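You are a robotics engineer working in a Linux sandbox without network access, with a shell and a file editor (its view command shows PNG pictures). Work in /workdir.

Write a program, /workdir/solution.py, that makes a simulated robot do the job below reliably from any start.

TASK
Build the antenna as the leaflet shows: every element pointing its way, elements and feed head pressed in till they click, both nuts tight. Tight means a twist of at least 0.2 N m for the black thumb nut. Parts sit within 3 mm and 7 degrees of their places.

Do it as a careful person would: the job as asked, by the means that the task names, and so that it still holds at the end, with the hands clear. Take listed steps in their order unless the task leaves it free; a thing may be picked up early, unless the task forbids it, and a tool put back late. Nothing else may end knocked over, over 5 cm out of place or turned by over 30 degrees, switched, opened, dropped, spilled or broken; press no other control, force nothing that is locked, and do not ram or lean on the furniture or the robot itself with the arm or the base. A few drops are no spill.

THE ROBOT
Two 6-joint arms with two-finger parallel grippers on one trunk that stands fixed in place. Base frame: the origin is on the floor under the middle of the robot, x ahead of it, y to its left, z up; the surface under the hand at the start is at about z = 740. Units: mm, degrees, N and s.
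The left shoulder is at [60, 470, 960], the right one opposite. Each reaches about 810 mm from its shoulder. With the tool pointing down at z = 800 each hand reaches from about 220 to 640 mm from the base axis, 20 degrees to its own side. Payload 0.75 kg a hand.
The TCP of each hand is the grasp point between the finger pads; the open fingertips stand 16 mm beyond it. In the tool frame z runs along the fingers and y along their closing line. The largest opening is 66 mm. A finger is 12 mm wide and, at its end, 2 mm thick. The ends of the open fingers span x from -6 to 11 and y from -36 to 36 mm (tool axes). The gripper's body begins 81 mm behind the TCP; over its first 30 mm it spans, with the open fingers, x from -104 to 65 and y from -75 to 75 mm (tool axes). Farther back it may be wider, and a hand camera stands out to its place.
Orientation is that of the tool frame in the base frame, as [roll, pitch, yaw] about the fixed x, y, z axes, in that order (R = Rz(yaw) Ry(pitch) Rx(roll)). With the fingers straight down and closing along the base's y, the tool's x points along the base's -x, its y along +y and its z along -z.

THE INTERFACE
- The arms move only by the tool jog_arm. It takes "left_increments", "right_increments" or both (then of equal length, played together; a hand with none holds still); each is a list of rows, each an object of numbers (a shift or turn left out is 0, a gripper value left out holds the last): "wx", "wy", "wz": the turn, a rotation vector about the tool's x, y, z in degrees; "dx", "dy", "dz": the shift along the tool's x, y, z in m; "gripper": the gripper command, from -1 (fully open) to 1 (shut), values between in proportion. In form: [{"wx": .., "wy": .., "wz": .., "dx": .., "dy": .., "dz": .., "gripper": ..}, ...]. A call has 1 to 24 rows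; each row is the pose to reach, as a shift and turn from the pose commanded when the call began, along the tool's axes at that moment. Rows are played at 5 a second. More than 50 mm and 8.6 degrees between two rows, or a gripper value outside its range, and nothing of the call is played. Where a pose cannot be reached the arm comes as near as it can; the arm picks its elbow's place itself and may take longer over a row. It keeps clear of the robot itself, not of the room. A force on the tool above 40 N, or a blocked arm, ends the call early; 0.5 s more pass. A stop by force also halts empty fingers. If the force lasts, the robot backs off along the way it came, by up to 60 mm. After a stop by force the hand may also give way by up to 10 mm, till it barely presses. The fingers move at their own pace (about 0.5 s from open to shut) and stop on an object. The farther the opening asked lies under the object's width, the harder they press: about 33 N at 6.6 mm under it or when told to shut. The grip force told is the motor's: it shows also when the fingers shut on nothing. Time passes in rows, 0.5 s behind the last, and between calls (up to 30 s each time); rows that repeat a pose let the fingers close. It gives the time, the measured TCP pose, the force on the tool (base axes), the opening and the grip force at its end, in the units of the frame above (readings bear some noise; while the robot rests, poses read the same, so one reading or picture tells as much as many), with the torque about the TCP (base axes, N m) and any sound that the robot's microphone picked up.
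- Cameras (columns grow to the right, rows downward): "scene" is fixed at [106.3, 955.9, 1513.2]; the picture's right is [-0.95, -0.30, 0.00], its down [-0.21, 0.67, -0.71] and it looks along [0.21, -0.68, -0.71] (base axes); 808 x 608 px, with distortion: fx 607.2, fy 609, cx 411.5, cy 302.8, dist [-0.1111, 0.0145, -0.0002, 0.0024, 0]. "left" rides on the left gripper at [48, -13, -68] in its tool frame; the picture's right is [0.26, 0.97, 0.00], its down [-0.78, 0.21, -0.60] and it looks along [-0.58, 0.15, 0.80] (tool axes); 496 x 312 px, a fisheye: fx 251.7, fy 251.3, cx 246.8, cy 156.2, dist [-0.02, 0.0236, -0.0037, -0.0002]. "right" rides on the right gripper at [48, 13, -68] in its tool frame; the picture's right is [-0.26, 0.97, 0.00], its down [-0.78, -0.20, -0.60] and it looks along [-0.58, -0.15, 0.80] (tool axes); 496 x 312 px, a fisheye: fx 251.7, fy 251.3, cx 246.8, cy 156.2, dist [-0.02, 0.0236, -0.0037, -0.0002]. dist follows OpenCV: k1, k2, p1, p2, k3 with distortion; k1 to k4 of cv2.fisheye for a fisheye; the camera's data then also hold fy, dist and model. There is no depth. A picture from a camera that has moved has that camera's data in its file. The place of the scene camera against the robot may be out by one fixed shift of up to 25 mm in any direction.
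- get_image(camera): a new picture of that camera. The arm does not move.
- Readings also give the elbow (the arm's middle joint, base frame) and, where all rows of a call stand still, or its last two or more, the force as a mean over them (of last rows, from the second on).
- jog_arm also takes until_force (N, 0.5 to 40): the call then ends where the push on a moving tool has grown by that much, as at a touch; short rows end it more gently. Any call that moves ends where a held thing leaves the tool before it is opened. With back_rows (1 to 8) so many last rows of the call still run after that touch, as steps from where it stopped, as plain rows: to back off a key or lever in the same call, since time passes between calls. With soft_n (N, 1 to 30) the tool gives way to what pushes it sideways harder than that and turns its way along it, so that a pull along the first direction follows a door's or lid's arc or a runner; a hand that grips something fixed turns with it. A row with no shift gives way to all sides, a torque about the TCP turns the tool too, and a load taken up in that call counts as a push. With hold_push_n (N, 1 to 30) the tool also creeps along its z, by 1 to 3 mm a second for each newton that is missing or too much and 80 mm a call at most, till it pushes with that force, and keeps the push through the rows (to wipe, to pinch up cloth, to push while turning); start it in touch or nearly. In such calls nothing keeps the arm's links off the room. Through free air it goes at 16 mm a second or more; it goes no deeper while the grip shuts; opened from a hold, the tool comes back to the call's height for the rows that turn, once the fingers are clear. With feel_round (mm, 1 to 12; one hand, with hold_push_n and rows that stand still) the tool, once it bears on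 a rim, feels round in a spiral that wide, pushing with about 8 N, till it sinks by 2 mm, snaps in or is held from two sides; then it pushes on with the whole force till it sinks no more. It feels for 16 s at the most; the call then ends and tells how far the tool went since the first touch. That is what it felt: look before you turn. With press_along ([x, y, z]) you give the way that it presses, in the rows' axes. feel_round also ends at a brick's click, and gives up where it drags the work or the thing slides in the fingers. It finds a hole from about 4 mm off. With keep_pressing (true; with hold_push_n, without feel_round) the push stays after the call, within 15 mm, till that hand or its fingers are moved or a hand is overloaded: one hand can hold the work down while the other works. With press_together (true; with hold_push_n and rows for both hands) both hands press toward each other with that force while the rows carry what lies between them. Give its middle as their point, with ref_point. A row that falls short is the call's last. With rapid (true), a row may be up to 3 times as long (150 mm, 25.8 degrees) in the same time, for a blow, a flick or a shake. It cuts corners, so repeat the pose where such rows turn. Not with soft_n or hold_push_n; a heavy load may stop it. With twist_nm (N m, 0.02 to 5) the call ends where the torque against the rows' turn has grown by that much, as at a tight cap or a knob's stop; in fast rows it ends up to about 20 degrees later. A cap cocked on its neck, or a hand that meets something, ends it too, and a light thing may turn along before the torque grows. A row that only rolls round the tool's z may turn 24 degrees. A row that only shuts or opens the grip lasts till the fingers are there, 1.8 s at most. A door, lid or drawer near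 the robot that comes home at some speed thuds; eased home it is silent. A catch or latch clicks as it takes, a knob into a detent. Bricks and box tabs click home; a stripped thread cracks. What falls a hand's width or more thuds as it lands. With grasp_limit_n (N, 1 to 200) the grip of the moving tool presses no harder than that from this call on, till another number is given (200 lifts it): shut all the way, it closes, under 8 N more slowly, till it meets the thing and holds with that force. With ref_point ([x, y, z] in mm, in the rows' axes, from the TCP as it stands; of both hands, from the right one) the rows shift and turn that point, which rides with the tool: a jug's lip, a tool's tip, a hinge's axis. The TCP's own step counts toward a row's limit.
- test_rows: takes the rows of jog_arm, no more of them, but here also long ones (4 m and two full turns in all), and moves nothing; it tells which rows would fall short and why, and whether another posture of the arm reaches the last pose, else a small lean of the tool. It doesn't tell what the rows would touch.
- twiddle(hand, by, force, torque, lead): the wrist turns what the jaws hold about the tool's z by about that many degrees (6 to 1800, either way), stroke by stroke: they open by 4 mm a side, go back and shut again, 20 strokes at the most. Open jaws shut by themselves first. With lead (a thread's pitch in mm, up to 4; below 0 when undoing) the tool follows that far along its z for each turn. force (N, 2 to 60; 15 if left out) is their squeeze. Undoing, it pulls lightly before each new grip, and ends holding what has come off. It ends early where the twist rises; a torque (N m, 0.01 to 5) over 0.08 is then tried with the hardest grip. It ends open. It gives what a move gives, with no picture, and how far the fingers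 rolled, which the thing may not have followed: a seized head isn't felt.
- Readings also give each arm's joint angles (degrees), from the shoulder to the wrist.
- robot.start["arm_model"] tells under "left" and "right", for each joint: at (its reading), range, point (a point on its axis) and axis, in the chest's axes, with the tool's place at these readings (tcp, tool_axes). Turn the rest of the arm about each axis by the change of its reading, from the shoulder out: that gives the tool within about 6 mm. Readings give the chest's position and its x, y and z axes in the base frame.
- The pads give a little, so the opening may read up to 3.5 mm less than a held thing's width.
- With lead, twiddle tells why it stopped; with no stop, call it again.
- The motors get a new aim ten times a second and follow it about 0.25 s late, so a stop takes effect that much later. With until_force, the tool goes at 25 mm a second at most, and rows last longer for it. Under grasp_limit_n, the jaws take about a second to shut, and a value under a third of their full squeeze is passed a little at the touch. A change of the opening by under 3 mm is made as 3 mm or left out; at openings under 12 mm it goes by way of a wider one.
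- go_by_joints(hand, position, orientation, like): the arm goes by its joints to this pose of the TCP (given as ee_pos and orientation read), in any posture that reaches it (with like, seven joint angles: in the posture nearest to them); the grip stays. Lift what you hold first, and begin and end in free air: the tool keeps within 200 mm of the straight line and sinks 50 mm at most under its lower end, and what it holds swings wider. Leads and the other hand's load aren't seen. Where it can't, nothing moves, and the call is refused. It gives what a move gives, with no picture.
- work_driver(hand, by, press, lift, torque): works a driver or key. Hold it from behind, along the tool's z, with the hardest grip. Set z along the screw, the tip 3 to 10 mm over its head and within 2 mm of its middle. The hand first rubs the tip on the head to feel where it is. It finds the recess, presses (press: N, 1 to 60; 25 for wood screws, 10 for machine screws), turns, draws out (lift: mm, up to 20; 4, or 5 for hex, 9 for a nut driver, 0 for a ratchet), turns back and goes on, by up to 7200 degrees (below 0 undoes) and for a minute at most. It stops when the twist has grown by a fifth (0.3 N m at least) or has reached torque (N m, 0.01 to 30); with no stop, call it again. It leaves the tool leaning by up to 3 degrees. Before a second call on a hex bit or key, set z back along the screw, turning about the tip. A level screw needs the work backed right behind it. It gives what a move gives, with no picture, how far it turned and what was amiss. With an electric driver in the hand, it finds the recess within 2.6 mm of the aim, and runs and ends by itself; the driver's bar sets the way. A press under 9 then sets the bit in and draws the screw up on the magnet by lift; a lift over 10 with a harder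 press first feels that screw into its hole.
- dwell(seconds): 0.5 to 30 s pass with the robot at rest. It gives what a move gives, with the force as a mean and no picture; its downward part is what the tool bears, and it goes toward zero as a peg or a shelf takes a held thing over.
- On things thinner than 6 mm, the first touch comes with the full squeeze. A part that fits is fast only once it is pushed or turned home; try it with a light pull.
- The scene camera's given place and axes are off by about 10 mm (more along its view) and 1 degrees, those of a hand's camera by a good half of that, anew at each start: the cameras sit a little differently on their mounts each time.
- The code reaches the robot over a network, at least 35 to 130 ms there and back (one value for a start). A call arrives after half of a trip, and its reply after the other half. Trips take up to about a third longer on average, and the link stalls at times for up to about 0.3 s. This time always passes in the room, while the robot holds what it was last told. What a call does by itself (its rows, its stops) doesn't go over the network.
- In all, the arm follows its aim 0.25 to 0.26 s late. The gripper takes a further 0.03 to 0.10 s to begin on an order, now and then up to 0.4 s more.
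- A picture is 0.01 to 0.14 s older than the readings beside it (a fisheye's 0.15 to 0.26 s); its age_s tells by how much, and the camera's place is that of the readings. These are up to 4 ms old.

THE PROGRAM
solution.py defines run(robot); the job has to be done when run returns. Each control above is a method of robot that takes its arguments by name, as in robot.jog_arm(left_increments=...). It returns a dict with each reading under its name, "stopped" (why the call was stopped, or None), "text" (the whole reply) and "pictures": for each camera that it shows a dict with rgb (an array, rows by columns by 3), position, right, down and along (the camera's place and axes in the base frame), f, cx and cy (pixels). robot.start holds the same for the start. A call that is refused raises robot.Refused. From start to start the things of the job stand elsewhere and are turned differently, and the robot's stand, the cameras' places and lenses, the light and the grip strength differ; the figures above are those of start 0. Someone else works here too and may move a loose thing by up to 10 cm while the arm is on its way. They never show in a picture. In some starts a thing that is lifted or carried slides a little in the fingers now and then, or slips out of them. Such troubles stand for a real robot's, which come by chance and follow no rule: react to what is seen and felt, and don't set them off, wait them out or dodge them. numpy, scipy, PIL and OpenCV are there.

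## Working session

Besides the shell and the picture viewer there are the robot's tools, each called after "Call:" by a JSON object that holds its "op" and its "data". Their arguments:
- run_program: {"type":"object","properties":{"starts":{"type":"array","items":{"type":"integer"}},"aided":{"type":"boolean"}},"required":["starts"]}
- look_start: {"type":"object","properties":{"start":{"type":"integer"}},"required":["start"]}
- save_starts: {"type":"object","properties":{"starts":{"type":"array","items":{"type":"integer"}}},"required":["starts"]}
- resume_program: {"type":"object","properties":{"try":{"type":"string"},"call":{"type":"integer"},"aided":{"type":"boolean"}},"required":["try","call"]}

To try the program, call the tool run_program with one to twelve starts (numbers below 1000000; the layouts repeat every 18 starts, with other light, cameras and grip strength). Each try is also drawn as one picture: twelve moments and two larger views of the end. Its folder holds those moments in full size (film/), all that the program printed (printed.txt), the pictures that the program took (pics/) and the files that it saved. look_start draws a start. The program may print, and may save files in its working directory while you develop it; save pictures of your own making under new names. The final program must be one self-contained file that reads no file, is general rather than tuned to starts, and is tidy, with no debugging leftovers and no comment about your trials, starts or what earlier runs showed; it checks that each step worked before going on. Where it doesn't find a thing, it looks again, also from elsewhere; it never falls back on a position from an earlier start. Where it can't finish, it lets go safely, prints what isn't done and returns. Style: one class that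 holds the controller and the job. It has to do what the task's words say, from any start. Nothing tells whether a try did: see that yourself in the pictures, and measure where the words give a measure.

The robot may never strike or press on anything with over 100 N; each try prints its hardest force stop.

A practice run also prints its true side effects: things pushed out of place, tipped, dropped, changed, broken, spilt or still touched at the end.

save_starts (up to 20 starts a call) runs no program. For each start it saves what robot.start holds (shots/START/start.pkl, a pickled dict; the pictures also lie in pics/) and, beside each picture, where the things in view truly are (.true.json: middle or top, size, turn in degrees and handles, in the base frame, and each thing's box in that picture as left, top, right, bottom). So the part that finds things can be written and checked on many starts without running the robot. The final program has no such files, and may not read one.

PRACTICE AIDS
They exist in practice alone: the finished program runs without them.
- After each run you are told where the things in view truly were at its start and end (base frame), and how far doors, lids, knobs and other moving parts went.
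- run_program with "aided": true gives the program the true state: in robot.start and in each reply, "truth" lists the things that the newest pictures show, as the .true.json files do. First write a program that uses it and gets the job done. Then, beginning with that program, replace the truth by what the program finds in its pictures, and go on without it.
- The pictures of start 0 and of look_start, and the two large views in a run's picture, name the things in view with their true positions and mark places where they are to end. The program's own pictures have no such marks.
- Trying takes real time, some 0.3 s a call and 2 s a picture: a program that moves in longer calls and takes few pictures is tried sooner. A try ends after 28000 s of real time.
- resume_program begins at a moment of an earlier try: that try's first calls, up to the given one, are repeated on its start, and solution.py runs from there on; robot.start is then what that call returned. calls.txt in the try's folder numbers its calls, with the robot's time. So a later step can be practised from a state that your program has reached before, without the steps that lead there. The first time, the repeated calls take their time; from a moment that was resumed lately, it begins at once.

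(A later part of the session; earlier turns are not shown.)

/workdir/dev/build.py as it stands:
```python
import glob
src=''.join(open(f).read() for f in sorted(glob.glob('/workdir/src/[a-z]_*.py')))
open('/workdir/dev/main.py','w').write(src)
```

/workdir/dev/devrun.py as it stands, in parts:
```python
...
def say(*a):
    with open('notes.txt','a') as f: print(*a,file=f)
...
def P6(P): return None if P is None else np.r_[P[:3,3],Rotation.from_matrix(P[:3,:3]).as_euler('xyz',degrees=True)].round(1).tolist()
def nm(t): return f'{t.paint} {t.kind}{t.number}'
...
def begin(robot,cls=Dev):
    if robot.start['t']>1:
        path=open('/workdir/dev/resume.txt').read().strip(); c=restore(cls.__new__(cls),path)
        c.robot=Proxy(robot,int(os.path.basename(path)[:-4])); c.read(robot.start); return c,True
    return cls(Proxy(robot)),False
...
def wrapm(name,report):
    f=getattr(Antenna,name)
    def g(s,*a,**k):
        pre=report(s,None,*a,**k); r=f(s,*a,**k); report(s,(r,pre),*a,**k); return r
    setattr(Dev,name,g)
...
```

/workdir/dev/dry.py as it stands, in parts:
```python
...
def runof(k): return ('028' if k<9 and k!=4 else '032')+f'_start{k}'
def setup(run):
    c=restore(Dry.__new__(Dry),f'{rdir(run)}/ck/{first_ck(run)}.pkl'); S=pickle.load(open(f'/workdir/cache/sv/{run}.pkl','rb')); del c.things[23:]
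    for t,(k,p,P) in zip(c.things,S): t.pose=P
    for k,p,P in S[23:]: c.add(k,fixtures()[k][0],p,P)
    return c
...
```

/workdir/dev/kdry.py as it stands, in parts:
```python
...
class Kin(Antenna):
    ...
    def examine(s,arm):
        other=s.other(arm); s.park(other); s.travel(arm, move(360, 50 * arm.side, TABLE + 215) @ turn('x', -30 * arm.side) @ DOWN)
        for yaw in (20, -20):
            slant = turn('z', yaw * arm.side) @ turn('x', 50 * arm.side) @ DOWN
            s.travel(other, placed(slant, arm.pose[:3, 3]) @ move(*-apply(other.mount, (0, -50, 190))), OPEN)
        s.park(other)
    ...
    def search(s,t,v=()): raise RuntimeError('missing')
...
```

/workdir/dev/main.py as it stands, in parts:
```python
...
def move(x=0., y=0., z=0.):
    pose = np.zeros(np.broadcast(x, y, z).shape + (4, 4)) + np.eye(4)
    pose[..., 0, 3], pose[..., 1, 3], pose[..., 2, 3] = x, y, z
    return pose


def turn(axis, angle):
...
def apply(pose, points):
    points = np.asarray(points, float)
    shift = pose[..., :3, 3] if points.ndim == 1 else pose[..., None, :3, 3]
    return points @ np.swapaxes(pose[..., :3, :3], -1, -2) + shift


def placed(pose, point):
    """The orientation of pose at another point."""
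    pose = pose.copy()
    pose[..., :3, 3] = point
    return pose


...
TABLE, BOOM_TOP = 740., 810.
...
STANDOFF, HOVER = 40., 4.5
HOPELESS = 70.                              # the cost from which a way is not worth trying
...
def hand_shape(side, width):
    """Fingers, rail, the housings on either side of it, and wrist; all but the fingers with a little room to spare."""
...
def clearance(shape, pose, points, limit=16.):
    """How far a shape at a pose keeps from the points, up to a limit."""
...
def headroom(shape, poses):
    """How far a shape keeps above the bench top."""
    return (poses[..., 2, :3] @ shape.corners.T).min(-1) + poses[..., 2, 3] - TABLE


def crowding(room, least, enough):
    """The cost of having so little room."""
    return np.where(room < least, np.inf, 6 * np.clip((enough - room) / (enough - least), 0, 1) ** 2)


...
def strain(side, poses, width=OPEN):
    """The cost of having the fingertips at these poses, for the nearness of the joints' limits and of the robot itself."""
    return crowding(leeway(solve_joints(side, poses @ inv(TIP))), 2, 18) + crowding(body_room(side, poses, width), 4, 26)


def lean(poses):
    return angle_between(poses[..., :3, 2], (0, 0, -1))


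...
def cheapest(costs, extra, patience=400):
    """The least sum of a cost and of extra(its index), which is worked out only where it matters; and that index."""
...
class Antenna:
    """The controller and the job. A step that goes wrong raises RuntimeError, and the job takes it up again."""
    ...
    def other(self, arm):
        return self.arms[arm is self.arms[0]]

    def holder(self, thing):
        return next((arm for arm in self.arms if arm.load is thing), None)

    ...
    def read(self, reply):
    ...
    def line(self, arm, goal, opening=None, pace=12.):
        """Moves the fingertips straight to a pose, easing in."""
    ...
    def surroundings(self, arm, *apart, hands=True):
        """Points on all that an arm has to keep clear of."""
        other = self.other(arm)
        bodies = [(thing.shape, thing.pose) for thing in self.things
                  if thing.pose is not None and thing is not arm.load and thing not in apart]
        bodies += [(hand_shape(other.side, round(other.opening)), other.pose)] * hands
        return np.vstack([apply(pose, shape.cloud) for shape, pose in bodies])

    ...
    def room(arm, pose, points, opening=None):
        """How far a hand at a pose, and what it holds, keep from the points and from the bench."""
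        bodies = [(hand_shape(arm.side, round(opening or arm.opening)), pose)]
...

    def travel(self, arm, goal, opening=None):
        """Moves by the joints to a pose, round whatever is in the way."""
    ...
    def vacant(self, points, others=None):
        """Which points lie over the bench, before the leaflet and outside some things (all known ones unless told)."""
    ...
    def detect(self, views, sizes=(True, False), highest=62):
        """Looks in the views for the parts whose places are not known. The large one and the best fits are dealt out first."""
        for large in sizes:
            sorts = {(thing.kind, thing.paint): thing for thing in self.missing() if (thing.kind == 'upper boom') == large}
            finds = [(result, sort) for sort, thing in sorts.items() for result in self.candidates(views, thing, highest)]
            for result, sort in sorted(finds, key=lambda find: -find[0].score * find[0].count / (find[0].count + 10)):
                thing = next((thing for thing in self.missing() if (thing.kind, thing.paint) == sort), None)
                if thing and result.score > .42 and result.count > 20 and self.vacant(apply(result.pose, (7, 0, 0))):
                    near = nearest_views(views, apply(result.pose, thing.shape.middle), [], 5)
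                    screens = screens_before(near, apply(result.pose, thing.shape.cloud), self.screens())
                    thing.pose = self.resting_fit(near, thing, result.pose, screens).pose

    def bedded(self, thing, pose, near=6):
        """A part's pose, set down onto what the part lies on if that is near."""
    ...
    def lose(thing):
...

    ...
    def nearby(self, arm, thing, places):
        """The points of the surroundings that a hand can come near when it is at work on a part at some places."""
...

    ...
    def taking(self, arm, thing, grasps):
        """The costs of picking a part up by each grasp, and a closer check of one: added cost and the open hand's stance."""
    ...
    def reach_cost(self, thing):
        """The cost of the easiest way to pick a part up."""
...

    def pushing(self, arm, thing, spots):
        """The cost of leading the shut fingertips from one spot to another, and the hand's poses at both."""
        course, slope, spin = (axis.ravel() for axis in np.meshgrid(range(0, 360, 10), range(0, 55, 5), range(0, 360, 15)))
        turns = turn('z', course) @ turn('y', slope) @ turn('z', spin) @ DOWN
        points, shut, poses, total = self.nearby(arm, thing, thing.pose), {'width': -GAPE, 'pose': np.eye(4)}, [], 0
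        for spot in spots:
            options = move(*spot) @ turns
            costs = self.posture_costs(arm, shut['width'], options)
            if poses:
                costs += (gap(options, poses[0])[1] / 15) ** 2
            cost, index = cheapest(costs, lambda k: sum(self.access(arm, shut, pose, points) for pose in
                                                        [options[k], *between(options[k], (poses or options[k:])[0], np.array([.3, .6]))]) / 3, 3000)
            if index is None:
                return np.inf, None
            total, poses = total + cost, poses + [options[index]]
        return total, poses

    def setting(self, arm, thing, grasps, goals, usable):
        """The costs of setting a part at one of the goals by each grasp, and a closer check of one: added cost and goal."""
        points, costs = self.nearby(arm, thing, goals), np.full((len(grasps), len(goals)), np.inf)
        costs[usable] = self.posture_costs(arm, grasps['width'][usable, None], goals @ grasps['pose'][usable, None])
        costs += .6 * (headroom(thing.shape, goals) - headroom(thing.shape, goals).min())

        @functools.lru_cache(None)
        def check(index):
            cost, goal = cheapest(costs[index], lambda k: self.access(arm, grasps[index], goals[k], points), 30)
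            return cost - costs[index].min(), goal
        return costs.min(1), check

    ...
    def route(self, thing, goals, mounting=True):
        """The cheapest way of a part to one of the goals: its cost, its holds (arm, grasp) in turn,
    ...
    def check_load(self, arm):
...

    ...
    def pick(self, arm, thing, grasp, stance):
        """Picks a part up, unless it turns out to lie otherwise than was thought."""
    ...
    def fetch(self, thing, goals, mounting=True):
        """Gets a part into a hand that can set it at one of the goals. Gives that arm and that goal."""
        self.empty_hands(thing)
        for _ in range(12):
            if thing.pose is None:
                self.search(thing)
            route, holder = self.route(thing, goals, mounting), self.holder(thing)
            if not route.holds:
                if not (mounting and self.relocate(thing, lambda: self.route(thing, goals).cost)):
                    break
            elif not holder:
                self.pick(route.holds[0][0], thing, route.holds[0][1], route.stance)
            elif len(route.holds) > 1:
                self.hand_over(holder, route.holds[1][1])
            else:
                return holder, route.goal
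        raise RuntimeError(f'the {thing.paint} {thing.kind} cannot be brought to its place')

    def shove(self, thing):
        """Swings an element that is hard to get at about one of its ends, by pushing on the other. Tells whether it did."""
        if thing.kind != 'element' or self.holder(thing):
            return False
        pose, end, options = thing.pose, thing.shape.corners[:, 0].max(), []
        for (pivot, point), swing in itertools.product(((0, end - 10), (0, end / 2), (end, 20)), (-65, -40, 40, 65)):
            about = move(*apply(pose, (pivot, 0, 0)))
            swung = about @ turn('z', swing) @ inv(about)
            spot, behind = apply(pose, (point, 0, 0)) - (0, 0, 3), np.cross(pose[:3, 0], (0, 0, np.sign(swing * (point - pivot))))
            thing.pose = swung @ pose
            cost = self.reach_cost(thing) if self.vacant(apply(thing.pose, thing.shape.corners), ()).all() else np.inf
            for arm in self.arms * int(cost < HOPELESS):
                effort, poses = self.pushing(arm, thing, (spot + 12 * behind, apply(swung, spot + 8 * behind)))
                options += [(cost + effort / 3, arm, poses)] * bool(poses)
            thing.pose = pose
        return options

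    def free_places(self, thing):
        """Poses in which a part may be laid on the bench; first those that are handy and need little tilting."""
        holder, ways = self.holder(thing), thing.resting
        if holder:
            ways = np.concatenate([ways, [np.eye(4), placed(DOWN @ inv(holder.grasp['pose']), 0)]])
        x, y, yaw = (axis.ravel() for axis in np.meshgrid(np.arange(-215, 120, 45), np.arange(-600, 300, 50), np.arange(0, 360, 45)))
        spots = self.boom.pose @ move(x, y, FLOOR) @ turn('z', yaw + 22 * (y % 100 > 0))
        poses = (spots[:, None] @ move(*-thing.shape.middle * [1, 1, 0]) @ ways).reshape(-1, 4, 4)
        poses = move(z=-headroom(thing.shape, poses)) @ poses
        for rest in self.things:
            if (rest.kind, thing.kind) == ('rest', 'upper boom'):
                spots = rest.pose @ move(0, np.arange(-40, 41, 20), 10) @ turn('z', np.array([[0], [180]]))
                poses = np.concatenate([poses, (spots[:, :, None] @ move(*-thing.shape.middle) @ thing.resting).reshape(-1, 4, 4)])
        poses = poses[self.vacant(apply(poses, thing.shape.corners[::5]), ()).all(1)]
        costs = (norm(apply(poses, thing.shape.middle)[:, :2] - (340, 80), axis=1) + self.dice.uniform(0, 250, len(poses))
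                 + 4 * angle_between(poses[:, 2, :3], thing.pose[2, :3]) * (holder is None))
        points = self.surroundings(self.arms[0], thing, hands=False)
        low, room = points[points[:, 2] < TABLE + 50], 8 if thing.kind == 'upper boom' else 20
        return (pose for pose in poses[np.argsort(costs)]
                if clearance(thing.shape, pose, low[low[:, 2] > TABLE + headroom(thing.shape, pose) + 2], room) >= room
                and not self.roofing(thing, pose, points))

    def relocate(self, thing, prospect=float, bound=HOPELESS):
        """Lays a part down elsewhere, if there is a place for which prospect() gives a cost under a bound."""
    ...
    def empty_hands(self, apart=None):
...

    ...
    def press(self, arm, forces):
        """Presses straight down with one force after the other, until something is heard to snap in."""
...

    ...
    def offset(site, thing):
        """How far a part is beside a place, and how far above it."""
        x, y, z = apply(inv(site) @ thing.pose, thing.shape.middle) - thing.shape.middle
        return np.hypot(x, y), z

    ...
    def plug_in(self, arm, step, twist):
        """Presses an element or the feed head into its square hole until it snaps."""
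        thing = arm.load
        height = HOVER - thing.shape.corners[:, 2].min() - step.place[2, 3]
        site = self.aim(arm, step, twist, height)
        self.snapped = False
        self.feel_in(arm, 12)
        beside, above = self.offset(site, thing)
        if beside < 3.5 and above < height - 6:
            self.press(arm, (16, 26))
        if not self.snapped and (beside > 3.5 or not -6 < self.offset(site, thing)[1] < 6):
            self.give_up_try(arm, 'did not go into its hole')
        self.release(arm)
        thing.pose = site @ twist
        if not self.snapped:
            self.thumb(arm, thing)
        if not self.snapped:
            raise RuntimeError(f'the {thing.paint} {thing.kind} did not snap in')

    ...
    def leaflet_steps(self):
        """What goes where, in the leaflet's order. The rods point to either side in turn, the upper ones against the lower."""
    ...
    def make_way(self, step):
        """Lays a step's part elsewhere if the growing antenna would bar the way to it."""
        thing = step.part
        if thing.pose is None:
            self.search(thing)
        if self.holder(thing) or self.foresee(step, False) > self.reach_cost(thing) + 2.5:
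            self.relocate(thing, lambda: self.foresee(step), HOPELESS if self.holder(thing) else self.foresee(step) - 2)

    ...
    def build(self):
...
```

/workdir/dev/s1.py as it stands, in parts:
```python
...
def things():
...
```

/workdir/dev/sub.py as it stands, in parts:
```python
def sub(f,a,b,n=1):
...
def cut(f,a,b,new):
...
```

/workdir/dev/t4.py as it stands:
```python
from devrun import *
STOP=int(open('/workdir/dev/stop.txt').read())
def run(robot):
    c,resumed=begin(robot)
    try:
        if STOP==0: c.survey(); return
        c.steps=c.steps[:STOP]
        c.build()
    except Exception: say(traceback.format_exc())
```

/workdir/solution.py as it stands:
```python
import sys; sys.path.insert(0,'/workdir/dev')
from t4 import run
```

```bash
cd /workdir/dev; export OMP_NUM_THREADS=1 OPENBLAS_NUM_THREADS=1; cat sub.py; cat > ed.py <<'E'
from sub import *
cut('j_route',"    def pushing(","    def setting(","")
cut('k_skill',"    def shove(","    def free_places(",'''    def swing(self, thing):
        """The best swing of an element round its block: the track for what pushes its rod, and the pose that it gets.
        None if no swing makes it easier to pick up."""
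        start, points, best = thing.pose, self.nearby(self.arms[0], thing, thing.pose), (self.reach_cost(thing) - 10, None)
        lever = thing.shape.corners[:, 0].max() - 12
        for angle in (-135, -105, -75, -45, 45, 75, 105, 135):
            poses = placed(turn('z', np.linspace(-np.sign(angle) * np.degrees(17 / lever), angle, 8)) @ start, start[:3, 3])
            if all(clearance(thing.shape, pose, points, 0) > -2 for pose in poses[1:]):
                thing.pose = poses[-1]
                cost = self.reach_cost(thing) + abs(angle) / 30
                if cost < best[0]:
                    best = cost, (move(*apply(poses, (lever, 0, 0))[:, :2].T, TABLE + 3.5), thing.pose)
        thing.pose = start
        return best[1]

    def poke(self, thing):
        """Swings an element that is out of reach round, with the longest of the others for a stick. Tells whether it did."""
        sticks = [step.part for step in self.steps if step.kind == 'element' and step.part.loose and step.part is not thing]
        swing = sticks and thing.kind == 'element' and not self.holder(thing) and self.swing(thing)
        if not swing:
            return False
        stick = max(sticks, key=lambda stick: stick.shape.radius)
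        course, slope, roll = (axis.ravel() for axis in np.meshgrid(range(0, 360, 30), (45, 60, 75), range(0, 360, 45)))
        poses = swing[0][:, None] @ turn('z', course) @ turn('y', slope) @ turn('x', roll) @ move(-stick.shape.corners[:, 0].max())
        arm = self.fetch(stick, poses[0], False)[0]
        self.examine(arm)
        paths, points = (poses @ arm.grasp['pose']).swapaxes(0, 1), self.surroundings(arm, thing)
        index = cheapest(strain(arm.side, paths).max(1),
                         lambda k: crowding(min(self.room(arm, pose, points) for pose in move(z=12) @ paths[k]), 3, 12))[1]
        if index is None:
            raise RuntimeError(f'there is no room to push the {thing.paint} element')
        self.travel(arm, move(z=STANDOFF) @ paths[index, 0])
        self.check_load(arm)
        for pose in [*paths[index], move(z=STANDOFF) @ paths[index, -1]]:
            self.line(arm, pose, pace=6)
        thing.pose = swing[1]
        self.empty_hands()
        self.lose(thing)
        self.search(thing)
        return True

''')
sub('k_skill',"if not (mounting and self.relocate(thing, lambda: self.route(thing, goals).cost)):","if not (mounting and (self.relocate(thing, lambda: self.route(thing, goals).cost) or self.poke(thing))):")
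sub('l_job','''        """Lays a step's part elsewhere if the growing antenna would bar the way to it."""
        thing = step.part
        if thing.pose is None:
            self.search(thing)
''','''        """Brings a step's part within reach, and lays it elsewhere if the growing antenna would bar the way to it."""
        thing = step.part
        if thing.pose is None:
            self.search(thing)
        for _ in range(3):
            if self.reach_cost(thing) < 40 or not self.poke(thing):
                break
''')
sub('k_skill','''        x, y, z = apply(inv(site) @ thing.pose, thing.shape.middle) - thing.shape.middle
''','''        middle = thing.shape.middle * [0, 1, 0]
        x, y, z = apply(inv(site) @ thing.pose, middle) - middle
''')
sub('k_skill','''        if beside < 3.5 and above < height - 6:
            self.press(arm, (16, 26))
        if not self.snapped and (beside > 3.5 or not -6 < self.offset(site, thing)[1] < 6):
''','''        if beside < 3.5 and above < height - 6:
            self.press(arm, (16, 26))
        if not self.snapped and (beside > 3.5 or not -6 < min(above, self.offset(site, thing)[1]) < 6):
''')
sub('i_look','''                if thing and result.score > .42 and result.count > 20 and self.vacant(apply(result.pose, (7, 0, 0))):
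''','''                needed = .42 if result.pose[2, 3] < TABLE + 45 else .55
                if thing and result.score > needed and result.count > 20 and self.vacant(apply(result.pose, (7, 0, 0))):
''')
E
python3 ed.py && python3 build.py; cat kdry.py; cat devrun.py | head -90
```

```text
def sub(f,a,b,n=1):
    f='/workdir/src/'+f+'.py'*(not f.endswith('.py')); s=open(f).read(); assert s.count(a)==n,(f,a,s.count(a)); open(f,'w').write(s.replace(a,b))
def cut(f,a,b,new):
    f='/workdir/src/'+f+'.py'*(not f.endswith('.py')); s=open(f).read(); i=s.index(a); j=s.index(b,i) if b else len(s); open(f,'w').write(s[:i]+new+s[j:])
from why import *
class Kin(Antenna):
    """perfect robot, no cameras"""
    def follow(s,arm,path,opening=None,extra=0.,**u):
        if opening is not None and not arm.load: arm.opening=opening
        s.take_readings(arm,path[-1]-joint_errors(arm.side,path[-1],arm.errors)); return False
    def settle(s,arm,goal,*a,**k): s.take_readings(arm,(lambda j:j-joint_errors(arm.side,j,arm.errors))(solve_joints(arm.side,goal@inv(TIP)))); return True
    def shun(s,t,g,c,*a): print('  shun',nm(t),c,gs(g)); Antenna.shun(t,g,c,*a)
    def set_fingers(s,arm,o): arm.opening=o if o else s.tried[1]['width']
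    def look(s,arm): return None
    def confirm(s,t,v): return True
    def measure_load(s,a,v): return True
    def examine(s,arm):
        other=s.other(arm); s.park(other); s.travel(arm, move(360, 50 * arm.side, TABLE + 215) @ turn('x', -30 * arm.side) @ DOWN)
        for yaw in (20, -20):
            slant = turn('z', yaw * arm.side) @ turn('x', 50 * arm.side) @ DOWN
            s.travel(other, placed(slant, arm.pose[:3, 3]) @ move(*-apply(other.mount, (0, -50, 190))), OPEN)
        s.park(other)
    def site(s,v,step): return step.base.pose@step.place
    def feel_in(s,arm,f): s.line(arm,move(z=s.target(s.cur)[2,3]-arm.load.pose[2,3])@arm.pose); s.snapped=True
    def inspect(s,t,g,v): t.pose=g
    def tighten(s,step):
        arm,poses=s.stroke(step.base.pose@step.place); s.park(s.other(arm)); s.travel(arm,poses[0]@move(z=-STANDOFF),45); step.thing.pose=step.base.pose@step.place
    def search(s,t,v=()): raise RuntimeError('missing')
    def carry_out(s,step):
        s.cur=step
        if EX and step.kind=="upper boom" and not step.begun:
            f=s.measure_load; s.measure_load=lambda a,v:(delattr(s,'measure_load'),s.examine(a),False)[2]
        Antenna.carry_out(s,step)
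    def lift_out(s,arm):
        P=arm.pose; t0=time.time(); s.trace=[]; Antenna.lift_out(s,arm); d=arm.pose[:3,3]-P[:3,3]
        if norm(d[:2])>8: print('  lift',nm(arm.load),P[:3,3].round(),d.round(),'turn',gap(P,arm.pose)[1].round(),'room %.0f'%s.room(arm,arm.pose,s.surroundings(arm,hands=False)),'%.0fs'%(time.time()-t0))
    def lay_down(s,arm,goal):
        t=arm.load; Antenna.lay_down(s,arm,goal); print('  laid',nm(t),P6(t.pose@move(*t.shape.middle)))
    def attempt(s,a,*x,tries=12): return Antenna.attempt(s,a,*x,tries=min(tries,3))
    def survey(s): pass
EX=1
if __name__=='__main__':
    for k in sys.argv[1:]:
        c=setup(runof(int(k))); c.__class__=Kin; c.steps=c.leaflet_steps(); t0=time.time(); print('layout',k,flush=True)
        main.print=print; c.build(); print('  %.0fs'%(time.time()-t0),flush=True)
import sys,os,time,traceback; sys.path.insert(0,'/workdir/dev')
from dbg import *
import main
T0=time.time(); LIMIT=11000
def say(*a):
    with open('notes.txt','a') as f: print(*a,file=f)
class Proxy:
    def __init__(s,robot,n=0): s.robot=robot; s.n=n; s.start=robot.start; s.Refused=robot.Refused; s.pics=0
    def __getattr__(s,name):
        f=getattr(s.robot,name)
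        def g(**k):
            s.n+=1; r=f(**k)
            if time.time()-T0>LIMIT: raise TimeoutError('dev limit')
            if name=='get_image': s.pics+=1
            else:
                rows=k.get('left_increments') or k.get('right_increments')
                with open('log.pkl','ab') as fh: pickle.dump((s.n,name,sys._getframe(2).f_code.co_name if name=='jog_arm' else '',{a:(len(b),b[-1]) if 'incr' in a else b for a,b in k.items()},{a:b for a,b in r.items() if a.startswith(('left_','right_')) or a in('t','stopped')}),fh)
                txt=[l for l in r['text'].split('\n') if l.strip() and not l.startswith(('left_','right_','chest','t:','left joints','right joints','stops so far'))]
                if k.get('until_force')==.5 and r['stopped'] and 'heard' not in r['text']: pass
                elif txt and name!='dwell' or 'hold_push_n' in k and 'twist_nm' not in k or 'heard' in r['text']: say(f'   #{s.n}',name,*[f'{a[:6]}={b}' for a,b in k.items() if 'incr' not in a and a not in('hand','press_along')],' | '.join(txt).replace('; the commanded pose is now the measured one','').replace('tool went since the first touch','went').replace('it sank and bears again, or is held from two sides','sank')[:400])
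            return r
        return g
def P6(P): return None if P is None else np.r_[P[:3,3],Rotation.from_matrix(P[:3,:3]).as_euler('xyz',degrees=True)].round(1).tolist()
def nm(t): return f'{t.paint} {t.kind}{t.number}'
class Dev(Antenna):
    def look(s,arm):
        v=super().look(arm); os.makedirs('views',exist_ok=True); s.nv=getattr(s,'nv',0)+1; v.n=s.nv
        d=dict(vars(v),image=v.image.astype('u1'),mask=None,things=[(t.number,t.pose) for t in s.things],arms=[(a.pose,a.opening) for a in s.arms],mount=arm.mount,call=s.robot.n)
        pickle.dump(d,open(f'views/{s.nv}.pkl','wb')); return v
    def save(s,tag):
        s.read(s.robot.dwell(seconds=.5)); os.makedirs('ck',exist_ok=True)
        st={k:v for k,v in vars(s).items() if k not in('robot','reply')}
        masks=[a.masks for a in s.arms]
        for a in s.arms: a.masks={}
        keep=[(t,t.grasps) for t in s.things if hasattr(t,'grasps')]
        for t,_ in keep: t.grasps=None
        pickle.dump(st,open(f'ck/{s.robot.n}.pkl','wb'))
        for t,g in keep: t.grasps=g
        for a,m in zip(s.arms,masks): a.masks=m
        say(f'== ck {s.robot.n} {tag} t={s.reply["t"]:.0f} real={time.time()-T0:.0f} cpu={time.process_time():.0f} view={getattr(s,"nv",0)}')
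def restore(c,path):
    st=pickle.load(open(path,'rb')); vars(c).update(st); G={}; refresh(c)
    for t in c.things:
        if hasattr(t,'grasps'):
            if (t.kind,t.paint) not in G: G[t.kind,t.paint]=make_grasps(t.kind,t.shape)
            t.grasps=G[t.kind,t.paint]; t.same,t.alike,t.resting=attitudes(t.kind,t.shape)
    for t in c.things: vars(t).setdefault('vain_searches',0)
    if not hasattr(c.steps[0],'begun'): c.steps=c.leaflet_steps()
    c.snapped=False
    if not hasattr(c,'dice'): c.dice=np.random.default_rng(0)
    return c
def begin(robot,cls=Dev):
    if robot.start['t']>1:
        path=open('/workdir/dev/resume.txt').read().strip(); c=restore(cls.__new__(cls),path)
        c.robot=Proxy(robot,int(os.path.basename(path)[:-4])); c.read(robot.start); return c,True
    return cls(Proxy(robot)),False
def gs(g):
    P=g['pose']; return 'w%.0f p%s z%s y%s'%(g['width'],P[:3,3].round(1).tolist(),P[:3,2].round(2).tolist(),P[:3,1].round(1).tolist())
def st(P): return to_step(P).round(1).tolist()
def wrapm(name,report):
    f=getattr(Antenna,name)
    def g(s,*a,**k):
        pre=report(s,None,*a,**k); r=f(s,*a,**k); report(s,(r,pre),*a,**k); return r
    setattr(Dev,name,g)
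LAST={}
_fit=main.fit
def fit2(*a,**k):
    r=_fit(*a,**k); LAST.setdefault('fits',[]).append(r); del LAST['fits'][:-60]; return r
main.fit=fit2
def r_route(s,o,t,*a,**k):
    if o and not getattr(s,'quiet',0): say(f' #{s.robot.n} route',nm(t),'%.1f'%o[0].cost,*[a.name[0]+' '+gs(g) for a,g in o[0].holds or []],'ASKEW' if o[0].holds and o[0].stance is not None and o[0].stance['width']>o[0].holds[0][1]['width'] else '')
def r_confirm(s,o,t,v):
    if not o: LAST['fits']=[]; return t.pose
    F=LAST['fits']; say(f'  v{s.nv} confirm',o[0],st(inv(o[1])@t.pose),'head %.1f'%headroom(t.shape,t.pose),'flat %.2f/%d free %.2f last %.2f/%d'%(F[-3].score,F[-3].count,F[-2].score,F[-1].score,F[-1].count))
def r_load(s,o,a,v):
    if not o:
        r=s.fit_load(a,[v],a.load.pose[None]); say(f'  v{s.nv} load','own' if v.side==a.side else 'other',st(inv(a.load.pose)@r.pose),'sc %.2f/%d'%(r.score,r.count),'ex'*a.examined)
def r_examine(s,o,a):
    if not o: LAST['fits']=[]; return a.grasp['pose'].copy()
    F=LAST['fits']; say(f'  v{s.nv} examine',st(o[1]@inv(a.grasp['pose'])),'firm',a.grasp['firm'],'merits',[round(merit(f)) for f in F[1:7]],'best %.2f/%d'%(lambda b:(b.score,b.count))(max(F,key=merit)),len(F))
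def r_site(s,o,v,step):
    if o: b=LAST['fits'][-1]; LAST['site']=o[0]; say('   site',st(inv(step.base.pose@step.place)@o[0]),'sc %.2f/%d'%(b.score,b.count))
def r_press(s,o,a,*x,**k):
    r=st(inv(LAST['site'])@a.load.pose) if a.load and 'site' in LAST else None
    if not o: return r
    say('   feel',o[1],'->',r,s.snapped,a.opening)
def r_press2(s,o,a,forces):
    if not o: return a.pose,s.robot.n
    say('   press','held' if a.load else 'thumb','calls',s.robot.n-o[1][1]-1,(a.pose[:3,3]-o[1][0][:3,3]).round(1),'SNAP' if s.snapped else 'no',LAST.pop('F',''))
def r_bear(s,o,a,p,f,**k):
```

```bash
cd /workdir/dev; export OMP_NUM_THREADS=1 OPENBLAS_NUM_THREADS=1; python3 - <<'E'
s=open('kdry.py').read()
s=s.replace("    def search(s,t,v=()): raise RuntimeError('missing')\n","""    def lose(s,t): t.was=t.pose; t.pose=None
    def search(s,t,v=()):
        if getattr(t,'was',None) is None: raise RuntimeError('missing')
        t.pose=s.bedded(t,t.was); print('  found',nm(t),P6(t.pose),'reach %.0f'%s.reach_cost(t))
    def poke(s,t):
        t0=time.time(); r=Antenna.poke(s,t); print('  poke',nm(t),r,'%.0fs'%(time.time()-t0)); return r
""")
open('kdry.py','w').write(s)
E
sed -n 90,140p devrun.py; (timeout 550 python3 kdry.py 8 > /tmp/k8.txt 2>&1 & timeout 550 python3 kdry.py 6 > /tmp/k6.txt 2>&1; wait); cat /tmp/k8.txt /tmp/k6.txt
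```

```text
def r_bear(s,o,a,p,f,**k):
    if o and 'until_force' in k: LAST['F']=LAST.get('F','')+str(np.round(s.reply[a.name+'_contact_force']).astype(int).tolist()).replace(' ','')

def r_inspect(s,o,t,goal,v):
    if o: b=LAST['fits'][-1]; say(f'  v{s.nv} inspect',st(inv(goal)@b.pose),'sc %.2f/%d'%(b.score,b.count))
def quiet(name):
    f=getattr(Antenna,name)
    def g(s,*a,**k):
        s.quiet=getattr(s,'quiet',0)+1
        try: return f(s,*a,**k)
        finally: s.quiet-=1
    setattr(Dev,name,g)
quiet('foresee')
main.print=lambda *a: say('!!',*a)
def r_settle(s,o,a,goal,tol,point=(0,0,0)):
    if not o: LAST['trace']=[(a.pose,a.joints)]; return s.robot.n
    T=LAST.pop('trace')
    if not o[0] or s.robot.n-o[1]>8:
        say('   settle',o[0],s.robot.n-o[1],(apply(a.pose,point)-apply(goal,point)).round(1),st(a.pose@inv(goal))[3:])
        say('     trace',a.joints.round(),*[(apply(P,point)-apply(goal,point)).round(1).tolist() for P,J in T]); say('     tracej',*[(J-a.joints).round(2).tolist() for P,J in T])
def r_follow(s,o,a,*x,**k):
    if o and 'M' in LAST: LAST['M'].append(s.reply[a.name+'_moment'][2])
    if o and 'trace' in LAST: LAST['trace'].append((a.pose,a.joints))
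def r_grip(s,o,a,t,g):
    if not o: return a.pose
    say(f'  #{s.robot.n} grip',a.name,a.opening,'moved',st(inv(o[1])@a.pose))
for n,r in dict(follow=r_follow,route=r_route,confirm=r_confirm,measure_load=r_load,site=r_site,settle=r_settle,grip=r_grip,feel_in=r_press,press=r_press2,bear=r_bear,inspect=r_inspect,examine=r_examine).items(): wrapm(n,r)
def refresh(c):
    for t in c.things:
        if t.kind=='element': t.shape=element(t.paint)
        if t.number==0: t.shape=robot_base()
        if t.kind=='feed head': t.shape=feed_head()
        if t.kind=='nut': t.shape=thumb_nut()
        if t.kind=='stand': t.shape=stand()
        if t.kind=='base plate': t.shape=base_plate()
        if t.kind=='spacer': t.shape=spacer(t.paint)
        if t.kind=='upper boom': t.shape=upper_boom()

def r_wring(s,o,a,p,idle):
    if not o: LAST['M']=[]
    else: say('   wring',o[0],'idle',idle,LAST.pop('M'),a.opening)
def r_tighten(s,o,step):
    if o: say('   tight h %.1f'%s.offset(step.base.pose@step.place,step.thing)[1])
def r_stroke(s,o,seat):
    if o: say('   stroke',o[0][0].name,len(o[0][1]),lean(o[0][1][0]).round())
def r_carry(s,o,step):
    if o: s.save(f'step {s.steps.index(step)} {step.paint} {step.kind}')
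def r_survey(s,o):
    if o: say(P6(s.boom.pose),[len(a.sightings) for a in s.arms],[t.kind for t in s.things[23:]],'missing',[nm(t) for t in s.missing()]); s.save('survey')
def r_reloc(s,o,t,p):
    if not o: say('  relocate',nm(t),P6(t.pose))
layout 8
layout 6
  laid yellow element6 [410.8, -37.8, 747.3, -90.0, 2.4, -44.8]
  laid blue element10 [325.9, 310.5, 747.6, -90.0, 3.4, 22.2]
  laid purple element12 [370.7, 421.8, 747.7, -90.0, 4.1, 157.2]
  laid orange element5 [553.9, 419.2, 747.3, -90.0, 2.0, 112.2]
  laid green element8 [553.1, 619.2, 747.4, -90.0, 2.8, 112.2]
  laid white feed head19 [327.2, 122.5, 751.0, 90.0, 0.0, -22.8]
  lift green element9 [407.  95. 749.] [-24.  -6.  47.] turn 0.0 room 12 1s
the many upper boom has shifted in the left hand
  shun many upper boom16 3 w20 p[0.0, -174.0, -16.0] z[0.0, 0.01, -1.0] y[-1.0, 0.0, 0.0]
The antenna is built.
  185s
```

```bash
cd /workdir/dev; export OMP_NUM_THREADS=1 OPENBLAS_NUM_THREADS=1; cat > ex13.py <<'E'
from kdry import *
c=setup(runof(8)); c.__class__=Kin; c.steps=c.leaflet_steps(); t=c.things[10]; main.print=print
def tm(n):
    f=getattr(Antenna,n)
    def g(s,*a,**k):
        t0=time.time(); r=f(s,*a,**k); print(' ',n,'%.1fs'%(time.time()-t0), r if n=='reach_cost' else (r.cost,[(a.name,gs(g)) for a,g in r.holds or []],P6(r.goal) if r.holds else '') if n=='route' else '',flush=True); return r
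    setattr(Kin,n,g)
for n in ('reach_cost','route','swing','fetch','empty_hands'): tm(n)
c.poke(t)
E
timeout 400 python3 -u ex13.py
```

```text
  reach_cost 2.9s inf
  reach_cost 0.6s 12.295068862843744
  reach_cost 0.6s 15.175904702316602
  reach_cost 0.7s 23.749734619828995
  reach_cost 0.6s inf
  swing 5.5s 
  empty_hands 0.0s 
  route 1.8s (np.float64(4.972951884382839), [('left', 'w8 p[31.0, 5.0, -0.0] z[0.0, 1.0, -0.0] y[0.0, 0.0, 1.0]')], [602.9, 143.0, 849.6, -45.0, 45.0, -120.0])
  route 0.5s (np.float64(3.0317602124636305), [('left', 'w8 p[31.0, 5.0, -0.0] z[-0.0, 1.0, -0.0] y[0.0, 0.0, 1.0]')], [602.9, 143.0, 849.6, -45.0, 45.0, -120.0])
  fetch 2.7s Traceback (most recent call last):
  File "/workdir/dev/ex13.py", line 9, in <module>
    c.poke(t)
    ~~~~~~^^^
  File "/workdir/dev/kdry.py", line 29, in poke
    t0=time.time(); r=Antenna.poke(s,t); print('  poke',nm(t),r,'%.0fs'%(time.time()-t0)); return r
                      ~~~~~~~~~~~~^^^^^
  File "/workdir/dev/main.py", line 1846, in poke
    raise RuntimeError(f'there is no room to push the {thing.paint} element')
RuntimeError: there is no room to push the blue element
```

```bash
cd /workdir/dev; export OMP_NUM_THREADS=1 OPENBLAS_NUM_THREADS=1; cat > ed.py <<'E'
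from sub import *
cut('k_skill',"    def swing(","    def free_places(",'''    def poke(self, thing):
        """Swings an element that is out of reach round, with a long one for a stick. Tells whether there was a way to."""
        swing = thing.kind == 'element' and not self.holder(thing) and self.swinging(thing)
        if not swing:
            return False
        self.empty_hands()
        sticks = [other for other in self.things if other.kind == 'element' and other.loose and other.pose is not None]
        best = Record(cost=HOPELESS, stick=None)
        for stick, arm in itertools.product([stick for stick in sticks if stick is not thing][:4], self.arms):
            costs, check = self.taking(arm, stick, stick.grasps)
            cost, index = cheapest(costs + 20 * (1 - stick.grasps['pose'][:, 0, 2]), lambda k: check(k)[0]
                                   + self.sweeping(arm, stick, stick.grasps[k], swing)[0], 20)
            if cost < best.cost:
                best = Record(cost=cost, stick=stick, arm=arm, grasp=stick.grasps[index].copy(), stance=check(index)[1])
        if best.stick:
            self.pick(best.arm, best.stick, best.grasp, best.stance)
            if best.arm.load:
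                self.push_along(best.arm, swing)
        return bool(best.stick)

    def push_along(self, arm, swing):
        self.examine(arm)
        path = self.sweeping(arm, arm.load, arm.grasp, swing)[1]
        if path is None:
            raise RuntimeError(f'the stick has shifted in the {arm.name} hand')
        self.travel(arm, path[0])
        self.check_load(arm)
        swing.thing.pose = swing.pose
        for pose in path[1:]:
            self.line(arm, pose, pace=6)
        self.empty_hands()
        self.lose(swing.thing)
        self.search(swing.thing)

''')
sub('j_route',"    def setting(",'''    def swinging(self, thing):
        """The swing of an element round its block that best eases picking it up, if there is any: the pose that it gets,
        and the track of what pushes its rod, from above and back up."""
        start, points = thing.pose, self.nearby(self.arms[0], thing, thing.pose)
        lever, least, best = thing.shape.corners[:, 0].max() - 12, self.reach_cost(thing) - 10, None
        for angle in (-135, -105, -75, -45, 45, 75, 105, 135):
            poses = placed(turn('z', np.linspace(-np.sign(angle) * np.degrees(17 / lever), angle, 8)) @ start, start[:3, 3])
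            if all(clearance(thing.shape, pose, points, 0) > -2 for pose in poses[1:]):
                thing.pose = poses[-1]
                cost = self.reach_cost(thing) + abs(angle) / 20
                if cost < least:
                    x, y, _ = apply(poses[[0, 0, *range(8), 7]], (lever, 0, 0)).T
                    track = move(x, y, TABLE + 4.5 + np.r_[50, 25, [0] * 8, 50])
                    least, best = cost, Record(thing=thing, pose=thing.pose, track=track, points=points)
        thing.pose = start
        return best

    def sweeping(self, arm, stick, grasp, swing):
        """The cost of leading the end of a held element along the track of a swing, and the hand's poses for that."""
        course, slope, roll = (axis.ravel() for axis in np.meshgrid(range(0, 360, 20), (25, 40, 55, 70), range(0, 360, 30)))
        ways = turn('z', course) @ turn('y', slope) @ turn('x', roll) @ move(-stick.shape.corners[:, 0].max())
        paths, hand = swing.track @ ways[:, None] @ grasp['pose'], hand_shape(arm.side, round(grasp['width']))

        def trouble(index):
            return crowding(min(min(clearance(hand, pose, swing.points), headroom(hand, pose),
                                    clearance(stick.shape, move(z=8) @ pose @ inv(grasp['pose']), swing.points))
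                                for pose in paths[index]), 3, 12)
        cost, index = cheapest(strain(arm.side, paths).max(1) + (70 - slope) / 15, trouble, 40)
        return cost, None if index is None else paths[index]

    def setting(''')
E
python3 ed.py; python3 build.py; sed -i "s/'swing','fetch'/'swinging','pick','fetch'/" ex13.py; cat >> ex13.py <<'E'
E
python3 - <<'E'
s=open('/workdir/dev/ex13.py').read()
s=s.replace("c.poke(t)","""sw=Antenna.sweeping
def sw2(s,arm,stick,g,swing):
    r=sw(s,arm,stick,g,swing)
    if r[1] is not None: print('   sweep',arm.name,nm(stick),gs(g),'%.1f'%r[0],'lean %.0f'%lean(r[1][0]),(r[1][0]@inv(g['pose']))[:3,0].round(2))
    return r
Kin.sweeping=sw2
c.poke(t)""")
open('/workdir/dev/ex13.py','w').write(s)
E
timeout 400 python3 -u ex13.py 2>&1 | tail -40
```

```text
   sweep left orange element4 w8 p[32.5, 1.5, -0.0] z[0.71, 0.71, -0.0] y[0.0, -0.0, -1.0] 6.4 lean 55 [-0.29 -0.5  -0.82]
   sweep left orange element4 w8 p[42.3, 0.3, -0.0] z[0.71, 0.71, -0.0] y[0.0, -0.0, -1.0] 6.8 lean 55 [-0.29 -0.5  -0.82]
   sweep left orange element4 w8 p[22.5, 1.5, -0.0] z[0.71, 0.71, -0.0] y[0.0, -0.0, -1.0] 6.0 lean 55 [-0.29 -0.5  -0.82]
   sweep left orange element4 w8 p[31.3, 0.3, -0.0] z[0.71, 0.71, -0.0] y[0.0, -0.0, -1.0] 6.4 lean 55 [-0.29 -0.5  -0.82]
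   sweep left orange element4 w8 p[21.3, 0.3, -0.0] z[0.71, 0.71, -0.0] y[0.0, 0.0, 1.0] 6.7 lean 39 [-0.29 -0.5  -0.82]
   sweep left orange element4 w8 p[21.3, 0.3, -0.0] z[0.71, 0.71, -0.0] y[0.0, -0.0, -1.0] 6.0 lean 55 [-0.29 -0.5  -0.82]
   sweep left orange element4 w8 p[31.3, 0.3, -0.1] z[0.71, 0.68, -0.18] y[0.0, 0.3, 1.0] 7.6 lean 33 [-0.13 -0.75 -0.64]
   sweep left orange element4 w8 p[21.3, 0.3, -0.1] z[0.71, 0.68, -0.18] y[0.0, 0.3, 1.0] 6.8 lean 33 [-0.13 -0.75 -0.64]
   sweep right orange element5 w8 p[43.5, 1.5, -0.0] z[0.71, 0.71, -0.0] y[0.0, -0.0, -1.0] 6.7 lean 68 [-0.1   0.56 -0.82]
   sweep right orange element5 w8 p[43.5, 1.5, -0.0] z[0.71, 0.71, -0.0] y[0.0, 0.0, 1.0] 8.3 lean 39 [-0.29  0.5  -0.82]
   sweep right orange element5 w8 p[32.5, 1.5, -0.0] z[0.71, 0.71, -0.0] y[0.0, 0.0, 1.0] 6.6 lean 57 [-0.17  0.3  -0.94]
   sweep right orange element5 w8 p[32.5, 1.5, -0.0] z[0.71, 0.71, -0.0] y[0.0, -0.0, -1.0] 5.5 lean 68 [-0.1   0.56 -0.82]
   sweep right orange element5 w8 p[42.3, 0.3, -0.0] z[0.71, 0.71, -0.0] y[0.0, 0.0, 1.0] 8.3 lean 39 [-0.29  0.5  -0.82]
   sweep right orange element5 w8 p[42.3, 0.3, -0.0] z[0.71, 0.71, -0.0] y[0.0, -0.0, -1.0] 6.6 lean 68 [-0.1   0.56 -0.82]
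   sweep right orange element5 w8 p[55.5, 1.5, -0.0] z[0.71, 0.71, -0.0] y[0.0, -0.0, -1.0] 10.2 lean 63 [-0.06  0.34 -0.94]
   sweep right orange element5 w8 p[55.5, 1.5, -0.0] z[0.71, 0.71, -0.0] y[0.0, 0.0, 1.0] 8.8 lean 55 [-0.29  0.5  -0.82]
   sweep right orange element5 w8 p[22.5, 1.5, -0.0] z[0.71, 0.71, -0.0] y[0.0, 0.0, 1.0] 6.1 lean 57 [-0.17  0.3  -0.94]
   sweep right orange element5 w8 p[22.5, 1.5, -0.0] z[0.71, 0.71, -0.0] y[0.0, -0.0, -1.0] 4.9 lean 77 [ 0.1   0.56 -0.82]
   sweep right orange element5 w8 p[31.3, 0.3, -0.0] z[0.71, 0.71, -0.0] y[0.0, 0.0, 1.0] 6.4 lean 57 [-0.17  0.3  -0.94]
   sweep right orange element5 w8 p[31.3, 0.3, -0.0] z[0.71, 0.71, -0.0] y[0.0, -0.0, -1.0] 5.4 lean 68 [-0.1   0.56 -0.82]
   sweep right orange element5 w8 p[54.3, 0.3, -0.0] z[0.71, 0.71, -0.0] y[0.0, -0.0, -1.0] 8.5 lean 63 [-0.06  0.34 -0.94]
   sweep right orange element5 w8 p[54.3, 0.3, -0.0] z[0.71, 0.71, -0.0] y[0.0, 0.0, 1.0] 8.8 lean 55 [-0.29  0.5  -0.82]
   sweep right orange element5 w8 p[21.3, 0.3, -0.0] z[0.71, 0.71, -0.0] y[0.0, 0.0, 1.0] 5.9 lean 57 [-0.17  0.3  -0.94]
   sweep right orange element5 w8 p[21.3, 0.3, -0.0] z[0.71, 0.71, -0.0] y[0.0, -0.0, -1.0] 4.9 lean 77 [ 0.1   0.56 -0.82]
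   sweep right orange element5 w8 p[41.2, -0.8, 0.0] z[0.71, 0.71, -0.0] y[0.0, 0.0, 1.0] 9.7 lean 57 [-0.17  0.3  -0.94]
   sweep right orange element5 w8 p[41.2, -0.8, 0.0] z[0.71, 0.71, -0.0] y[0.0, -0.0, -1.0] 6.5 lean 68 [-0.1   0.56 -0.82]
  pick 0.7s 
   sweep right red element3 w18 p[0.0, 0.0, 0.0] z[0.87, 0.0, -0.5] y[0.0, 1.0, 0.0] 3.0 lean 36 [ 0.06  0.34 -0.94]
  route 0.1s (np.float64(12.488254089293857), [('right', 'w18 p[0.0, 0.0, 0.0] z[0.87, 0.0, -0.5] y[0.0, 1.0, 0.0]'), ('left', 'w8 p[42.0, -5.7, -5.7] z[0.0, -0.71, -0.71] y[0.0, 0.7, -0.7]')], [376.4, 63.2, 874.7, 0.0, 60.0, 44.8])
  route 0.1s (np.float64(5.729832627057327e-06), [('right', 'w18 p[0.0, 0.0, 0.0] z[0.87, 0.0, -0.5] y[0.0, 1.0, 0.0]')], [375.6, -136.8, 874.7, 0.0, 60.0, 44.8])
  route 0.1s (np.float64(5.729832627057327e-06), [('right', 'w18 p[0.0, 0.0, 0.0] z[0.87, 0.0, -0.5] y[0.0, 1.0, 0.0]')], [375.6, -137.1, 874.7, -0.0, 60.0, -45.2])
  route 0.1s (np.float64(5.729832627057327e-06), [('right', 'w18 p[0.0, 0.0, 0.0] z[0.87, 0.0, -0.5] y[0.0, 1.0, 0.0]')], [360.7, -109.4, 874.7, -0.0, 60.0, -23.2])
  empty_hands 0.0s 
  route 0.0s (np.float64(5.729832627057327e-06), [('right', 'w18 p[0.0, 0.0, 0.0] z[0.87, 0.0, -0.5] y[0.0, 1.0, 0.0]')], [375.6, -136.8, 874.7, 0.0, 60.0, 44.8])
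  fetch 0.0s 
  laid red element3 [396.9, -115.7, 808.1, 0.0, 60.0, 44.8]
  empty_hands 3.3s 
  reach_cost 0.5s 12.303363342881898
  found blue element10 [536.0, -5.9, 759.0, -90.0, 11.6, -75.0] reach 12
  poke blue element10 True 90s
```

```bash
cd /workdir/dev; export OMP_NUM_THREADS=1 OPENBLAS_NUM_THREADS=1; cat > ed.py <<'E'
from sub import *
sub('j_route',"        costs += .6 * (headroom(thing.shape, goals) - headroom(thing.shape, goals).min())\n","""        heights = apply(goals, thing.shape.middle)[:, 2]
        costs += .6 * (heights - heights.min())
""")
sub('k_skill','''        costs = (norm(apply(poses, thing.shape.middle)[:, :2] - (340, 80), axis=1) + self.dice.uniform(0, 250, len(poses))
''','''        middles = apply(poses, thing.shape.middle)
        costs = (norm(middles[:, :2] - (340, 80), axis=1) + 8 * np.maximum(middles[:, 2] - TABLE, 20) + self.dice.uniform(0, 250, len(poses))
''')
E
python3 ed.py; python3 build.py; timeout 400 python3 -u ex13.py 2>&1 | grep -v "   sweep" | tail -12 | cut -c1-250; sed -n 140,170p devrun.py; cat t5.py
```

```text
  route 0.1s (np.float64(7.083954785212404), [('right', 'w18 p[0.0, 0.0, 0.0] z[0.87, 0.0, -0.5] y[0.0, 1.0, 0.0]')], [406.6, -202.5, 762.5, 0.0, 0.0, 111.8])
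  route 0.1s (np.float64(9.632877561789286), [('right', 'w18 p[0.0, 0.0, 0.0] z[0.87, 0.0, -0.5] y[0.0, 1.0, 0.0]'), ('left', 'w8 p[31.0, 8.0, -0.0] z[0.0, 1.0, -0.0] y[0.0, -0.0, -1.0]')], [557.6, 362.2, 751.7, -90.0, 1.6, -45.2])
  route 0.1s (np.float64(14.052547346472494), [('right', 'w18 p[0.0, 0.0, 0.0] z[0.87, 0.0, -0.5] y[0.0, 1.0, 0.0]'), ('left', 'w8 p[31.0, 0.0, 8.0] z[0.0, 0.0, 1.0] y[0.0, 1.0, -0.0]')], [607.9, 482.6, 751.3, -180.0, 1.6, -90.2])
  route 0.0s (np.float64(10.004010912410783), [('right', 'w18 p[0.0, 0.0, 0.0] z[0.87, 0.0, -0.5] y[0.0, 1.0, 0.0]'), ('left', 'w8 p[42.0, 8.0, -0.0] z[0.0, 1.0, -0.0] y[0.0, -0.0, -1.0]')], [607.9, 482.6, 751.7, -90.0, 1.6, -90.2])
  empty_hands 0.0s 
  route 0.0s (np.float64(3.000004308556982), [('right', 'w18 p[0.0, 0.0, 0.0] z[0.87, 0.0, -0.5] y[0.0, 1.0, 0.0]')], [406.6, -202.5, 762.5, 0.0, 0.0, 111.8])
  fetch 0.0s 
  laid red element3 [380.4, -137.0, 754.0, 0.0, 0.0, 111.8]
  empty_hands 4.1s 
  reach_cost 0.4s 12.303363342881898
  found blue element10 [536.0, -5.9, 759.0, -90.0, 11.6, -75.0] reach 12
  poke blue element10 True 91s
    if not o: say('  relocate',nm(t),P6(t.pose))
def r_search(s,o,t,*a):
    say('  search',nm(t),*([P6(t.pose)] if o else ['...']))
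for n,r in dict(wring=r_wring,tighten=r_tighten,stroke=r_stroke,carry_out=r_carry,survey=r_survey,search=r_search).items(): wrapm(n,r)
quiet('relocate'); _rl=Dev.relocate
def _reloc(s,t,*p):
    say('  relocate',nm(t),P6(t.pose)); r=_rl(s,t,*p); say('  relocated',r,P6(t.pose)); return r
Dev.relocate=_reloc
def _manage(action,*a):
    try: action(*a); return True
    except (RuntimeError,ValueError) as e:
        say('!!',e if isinstance(e,RuntimeError) else traceback.format_exc()); return False
Dev.manage=staticmethod(_manage)

def r_lift(s,o,a):
    if not o: return a.pose
    d=a.pose[:3,3]-o[1][:3,3]
    if norm(d[:2])>8 or d[2]>50: say('   lift',d.round())
wrapm('lift_out',r_lift)
from devrun import *
def run(robot):
    c,_=begin(robot)
    try:
        c.calibrate_arms(); c.read(c.reply); L,R=c.arms; c.park(R); c.save('cal')
        for yaw in (0,-45,-90,-135,180,90):
            try:
                c.park(R); c.travel(L,move(380,90,900)@turn('z',yaw)@turn('x',0)@DOWN,12)
                tgt=apply(L.pose,(0,0,-90))
                # camera level with the plane z=-90, looking along +y
                for roll in (0,):
                    best=None
                    for sp in range(0,360,15):
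                      for px,py in ((0,-.3),(0,-.15),(.3,-.3),(-.3,-.3)):
                        d=unit(np.array([px,py,1.])); A=frame((0,0,0),d,(1,0,0)); B=frame(tgt-[0,230,0],(0,1,0),(1,0,0))@turn('z',sp)
                        P=B@inv(A)@inv(R.mount); k=float(strain(R.side,P[None])[0])+(0 if c.room(R,P,c.surroundings(R))>12 else np.inf)+abs(px)+abs(py+.3)
                        if best is None or k<best[0]: best=k,P
                    c.travel(R,best[1],OPEN); c.look(R); say(yaw,c.nv,best[0])
            except Exception: say(traceback.format_exc())
        c.save('end'); c.park(R)
    except Exception: say(traceback.format_exc())
```

```bash
cd /workdir/dev; cat >> devrun.py <<'E'
def r_push(s,o,a,sw):
    say('  push_along',nm(sw.thing),nm(a.load) if a.load else '',P6(sw.pose),P6(sw.thing.pose))
wrapm('push_along',r_push)
E
cat > t6.py <<'E'
from devrun import *
def run(robot):
    c,resumed=begin(robot)
    try:
        c.carry_out=lambda step: None
        c.build()
    except Exception: say(traceback.format_exc())
E
cd ..; printf "import sys; sys.path.insert(0,'/workdir/dev')\nfrom t6 import run\n" > solution.py
```

```text
(no output)
```

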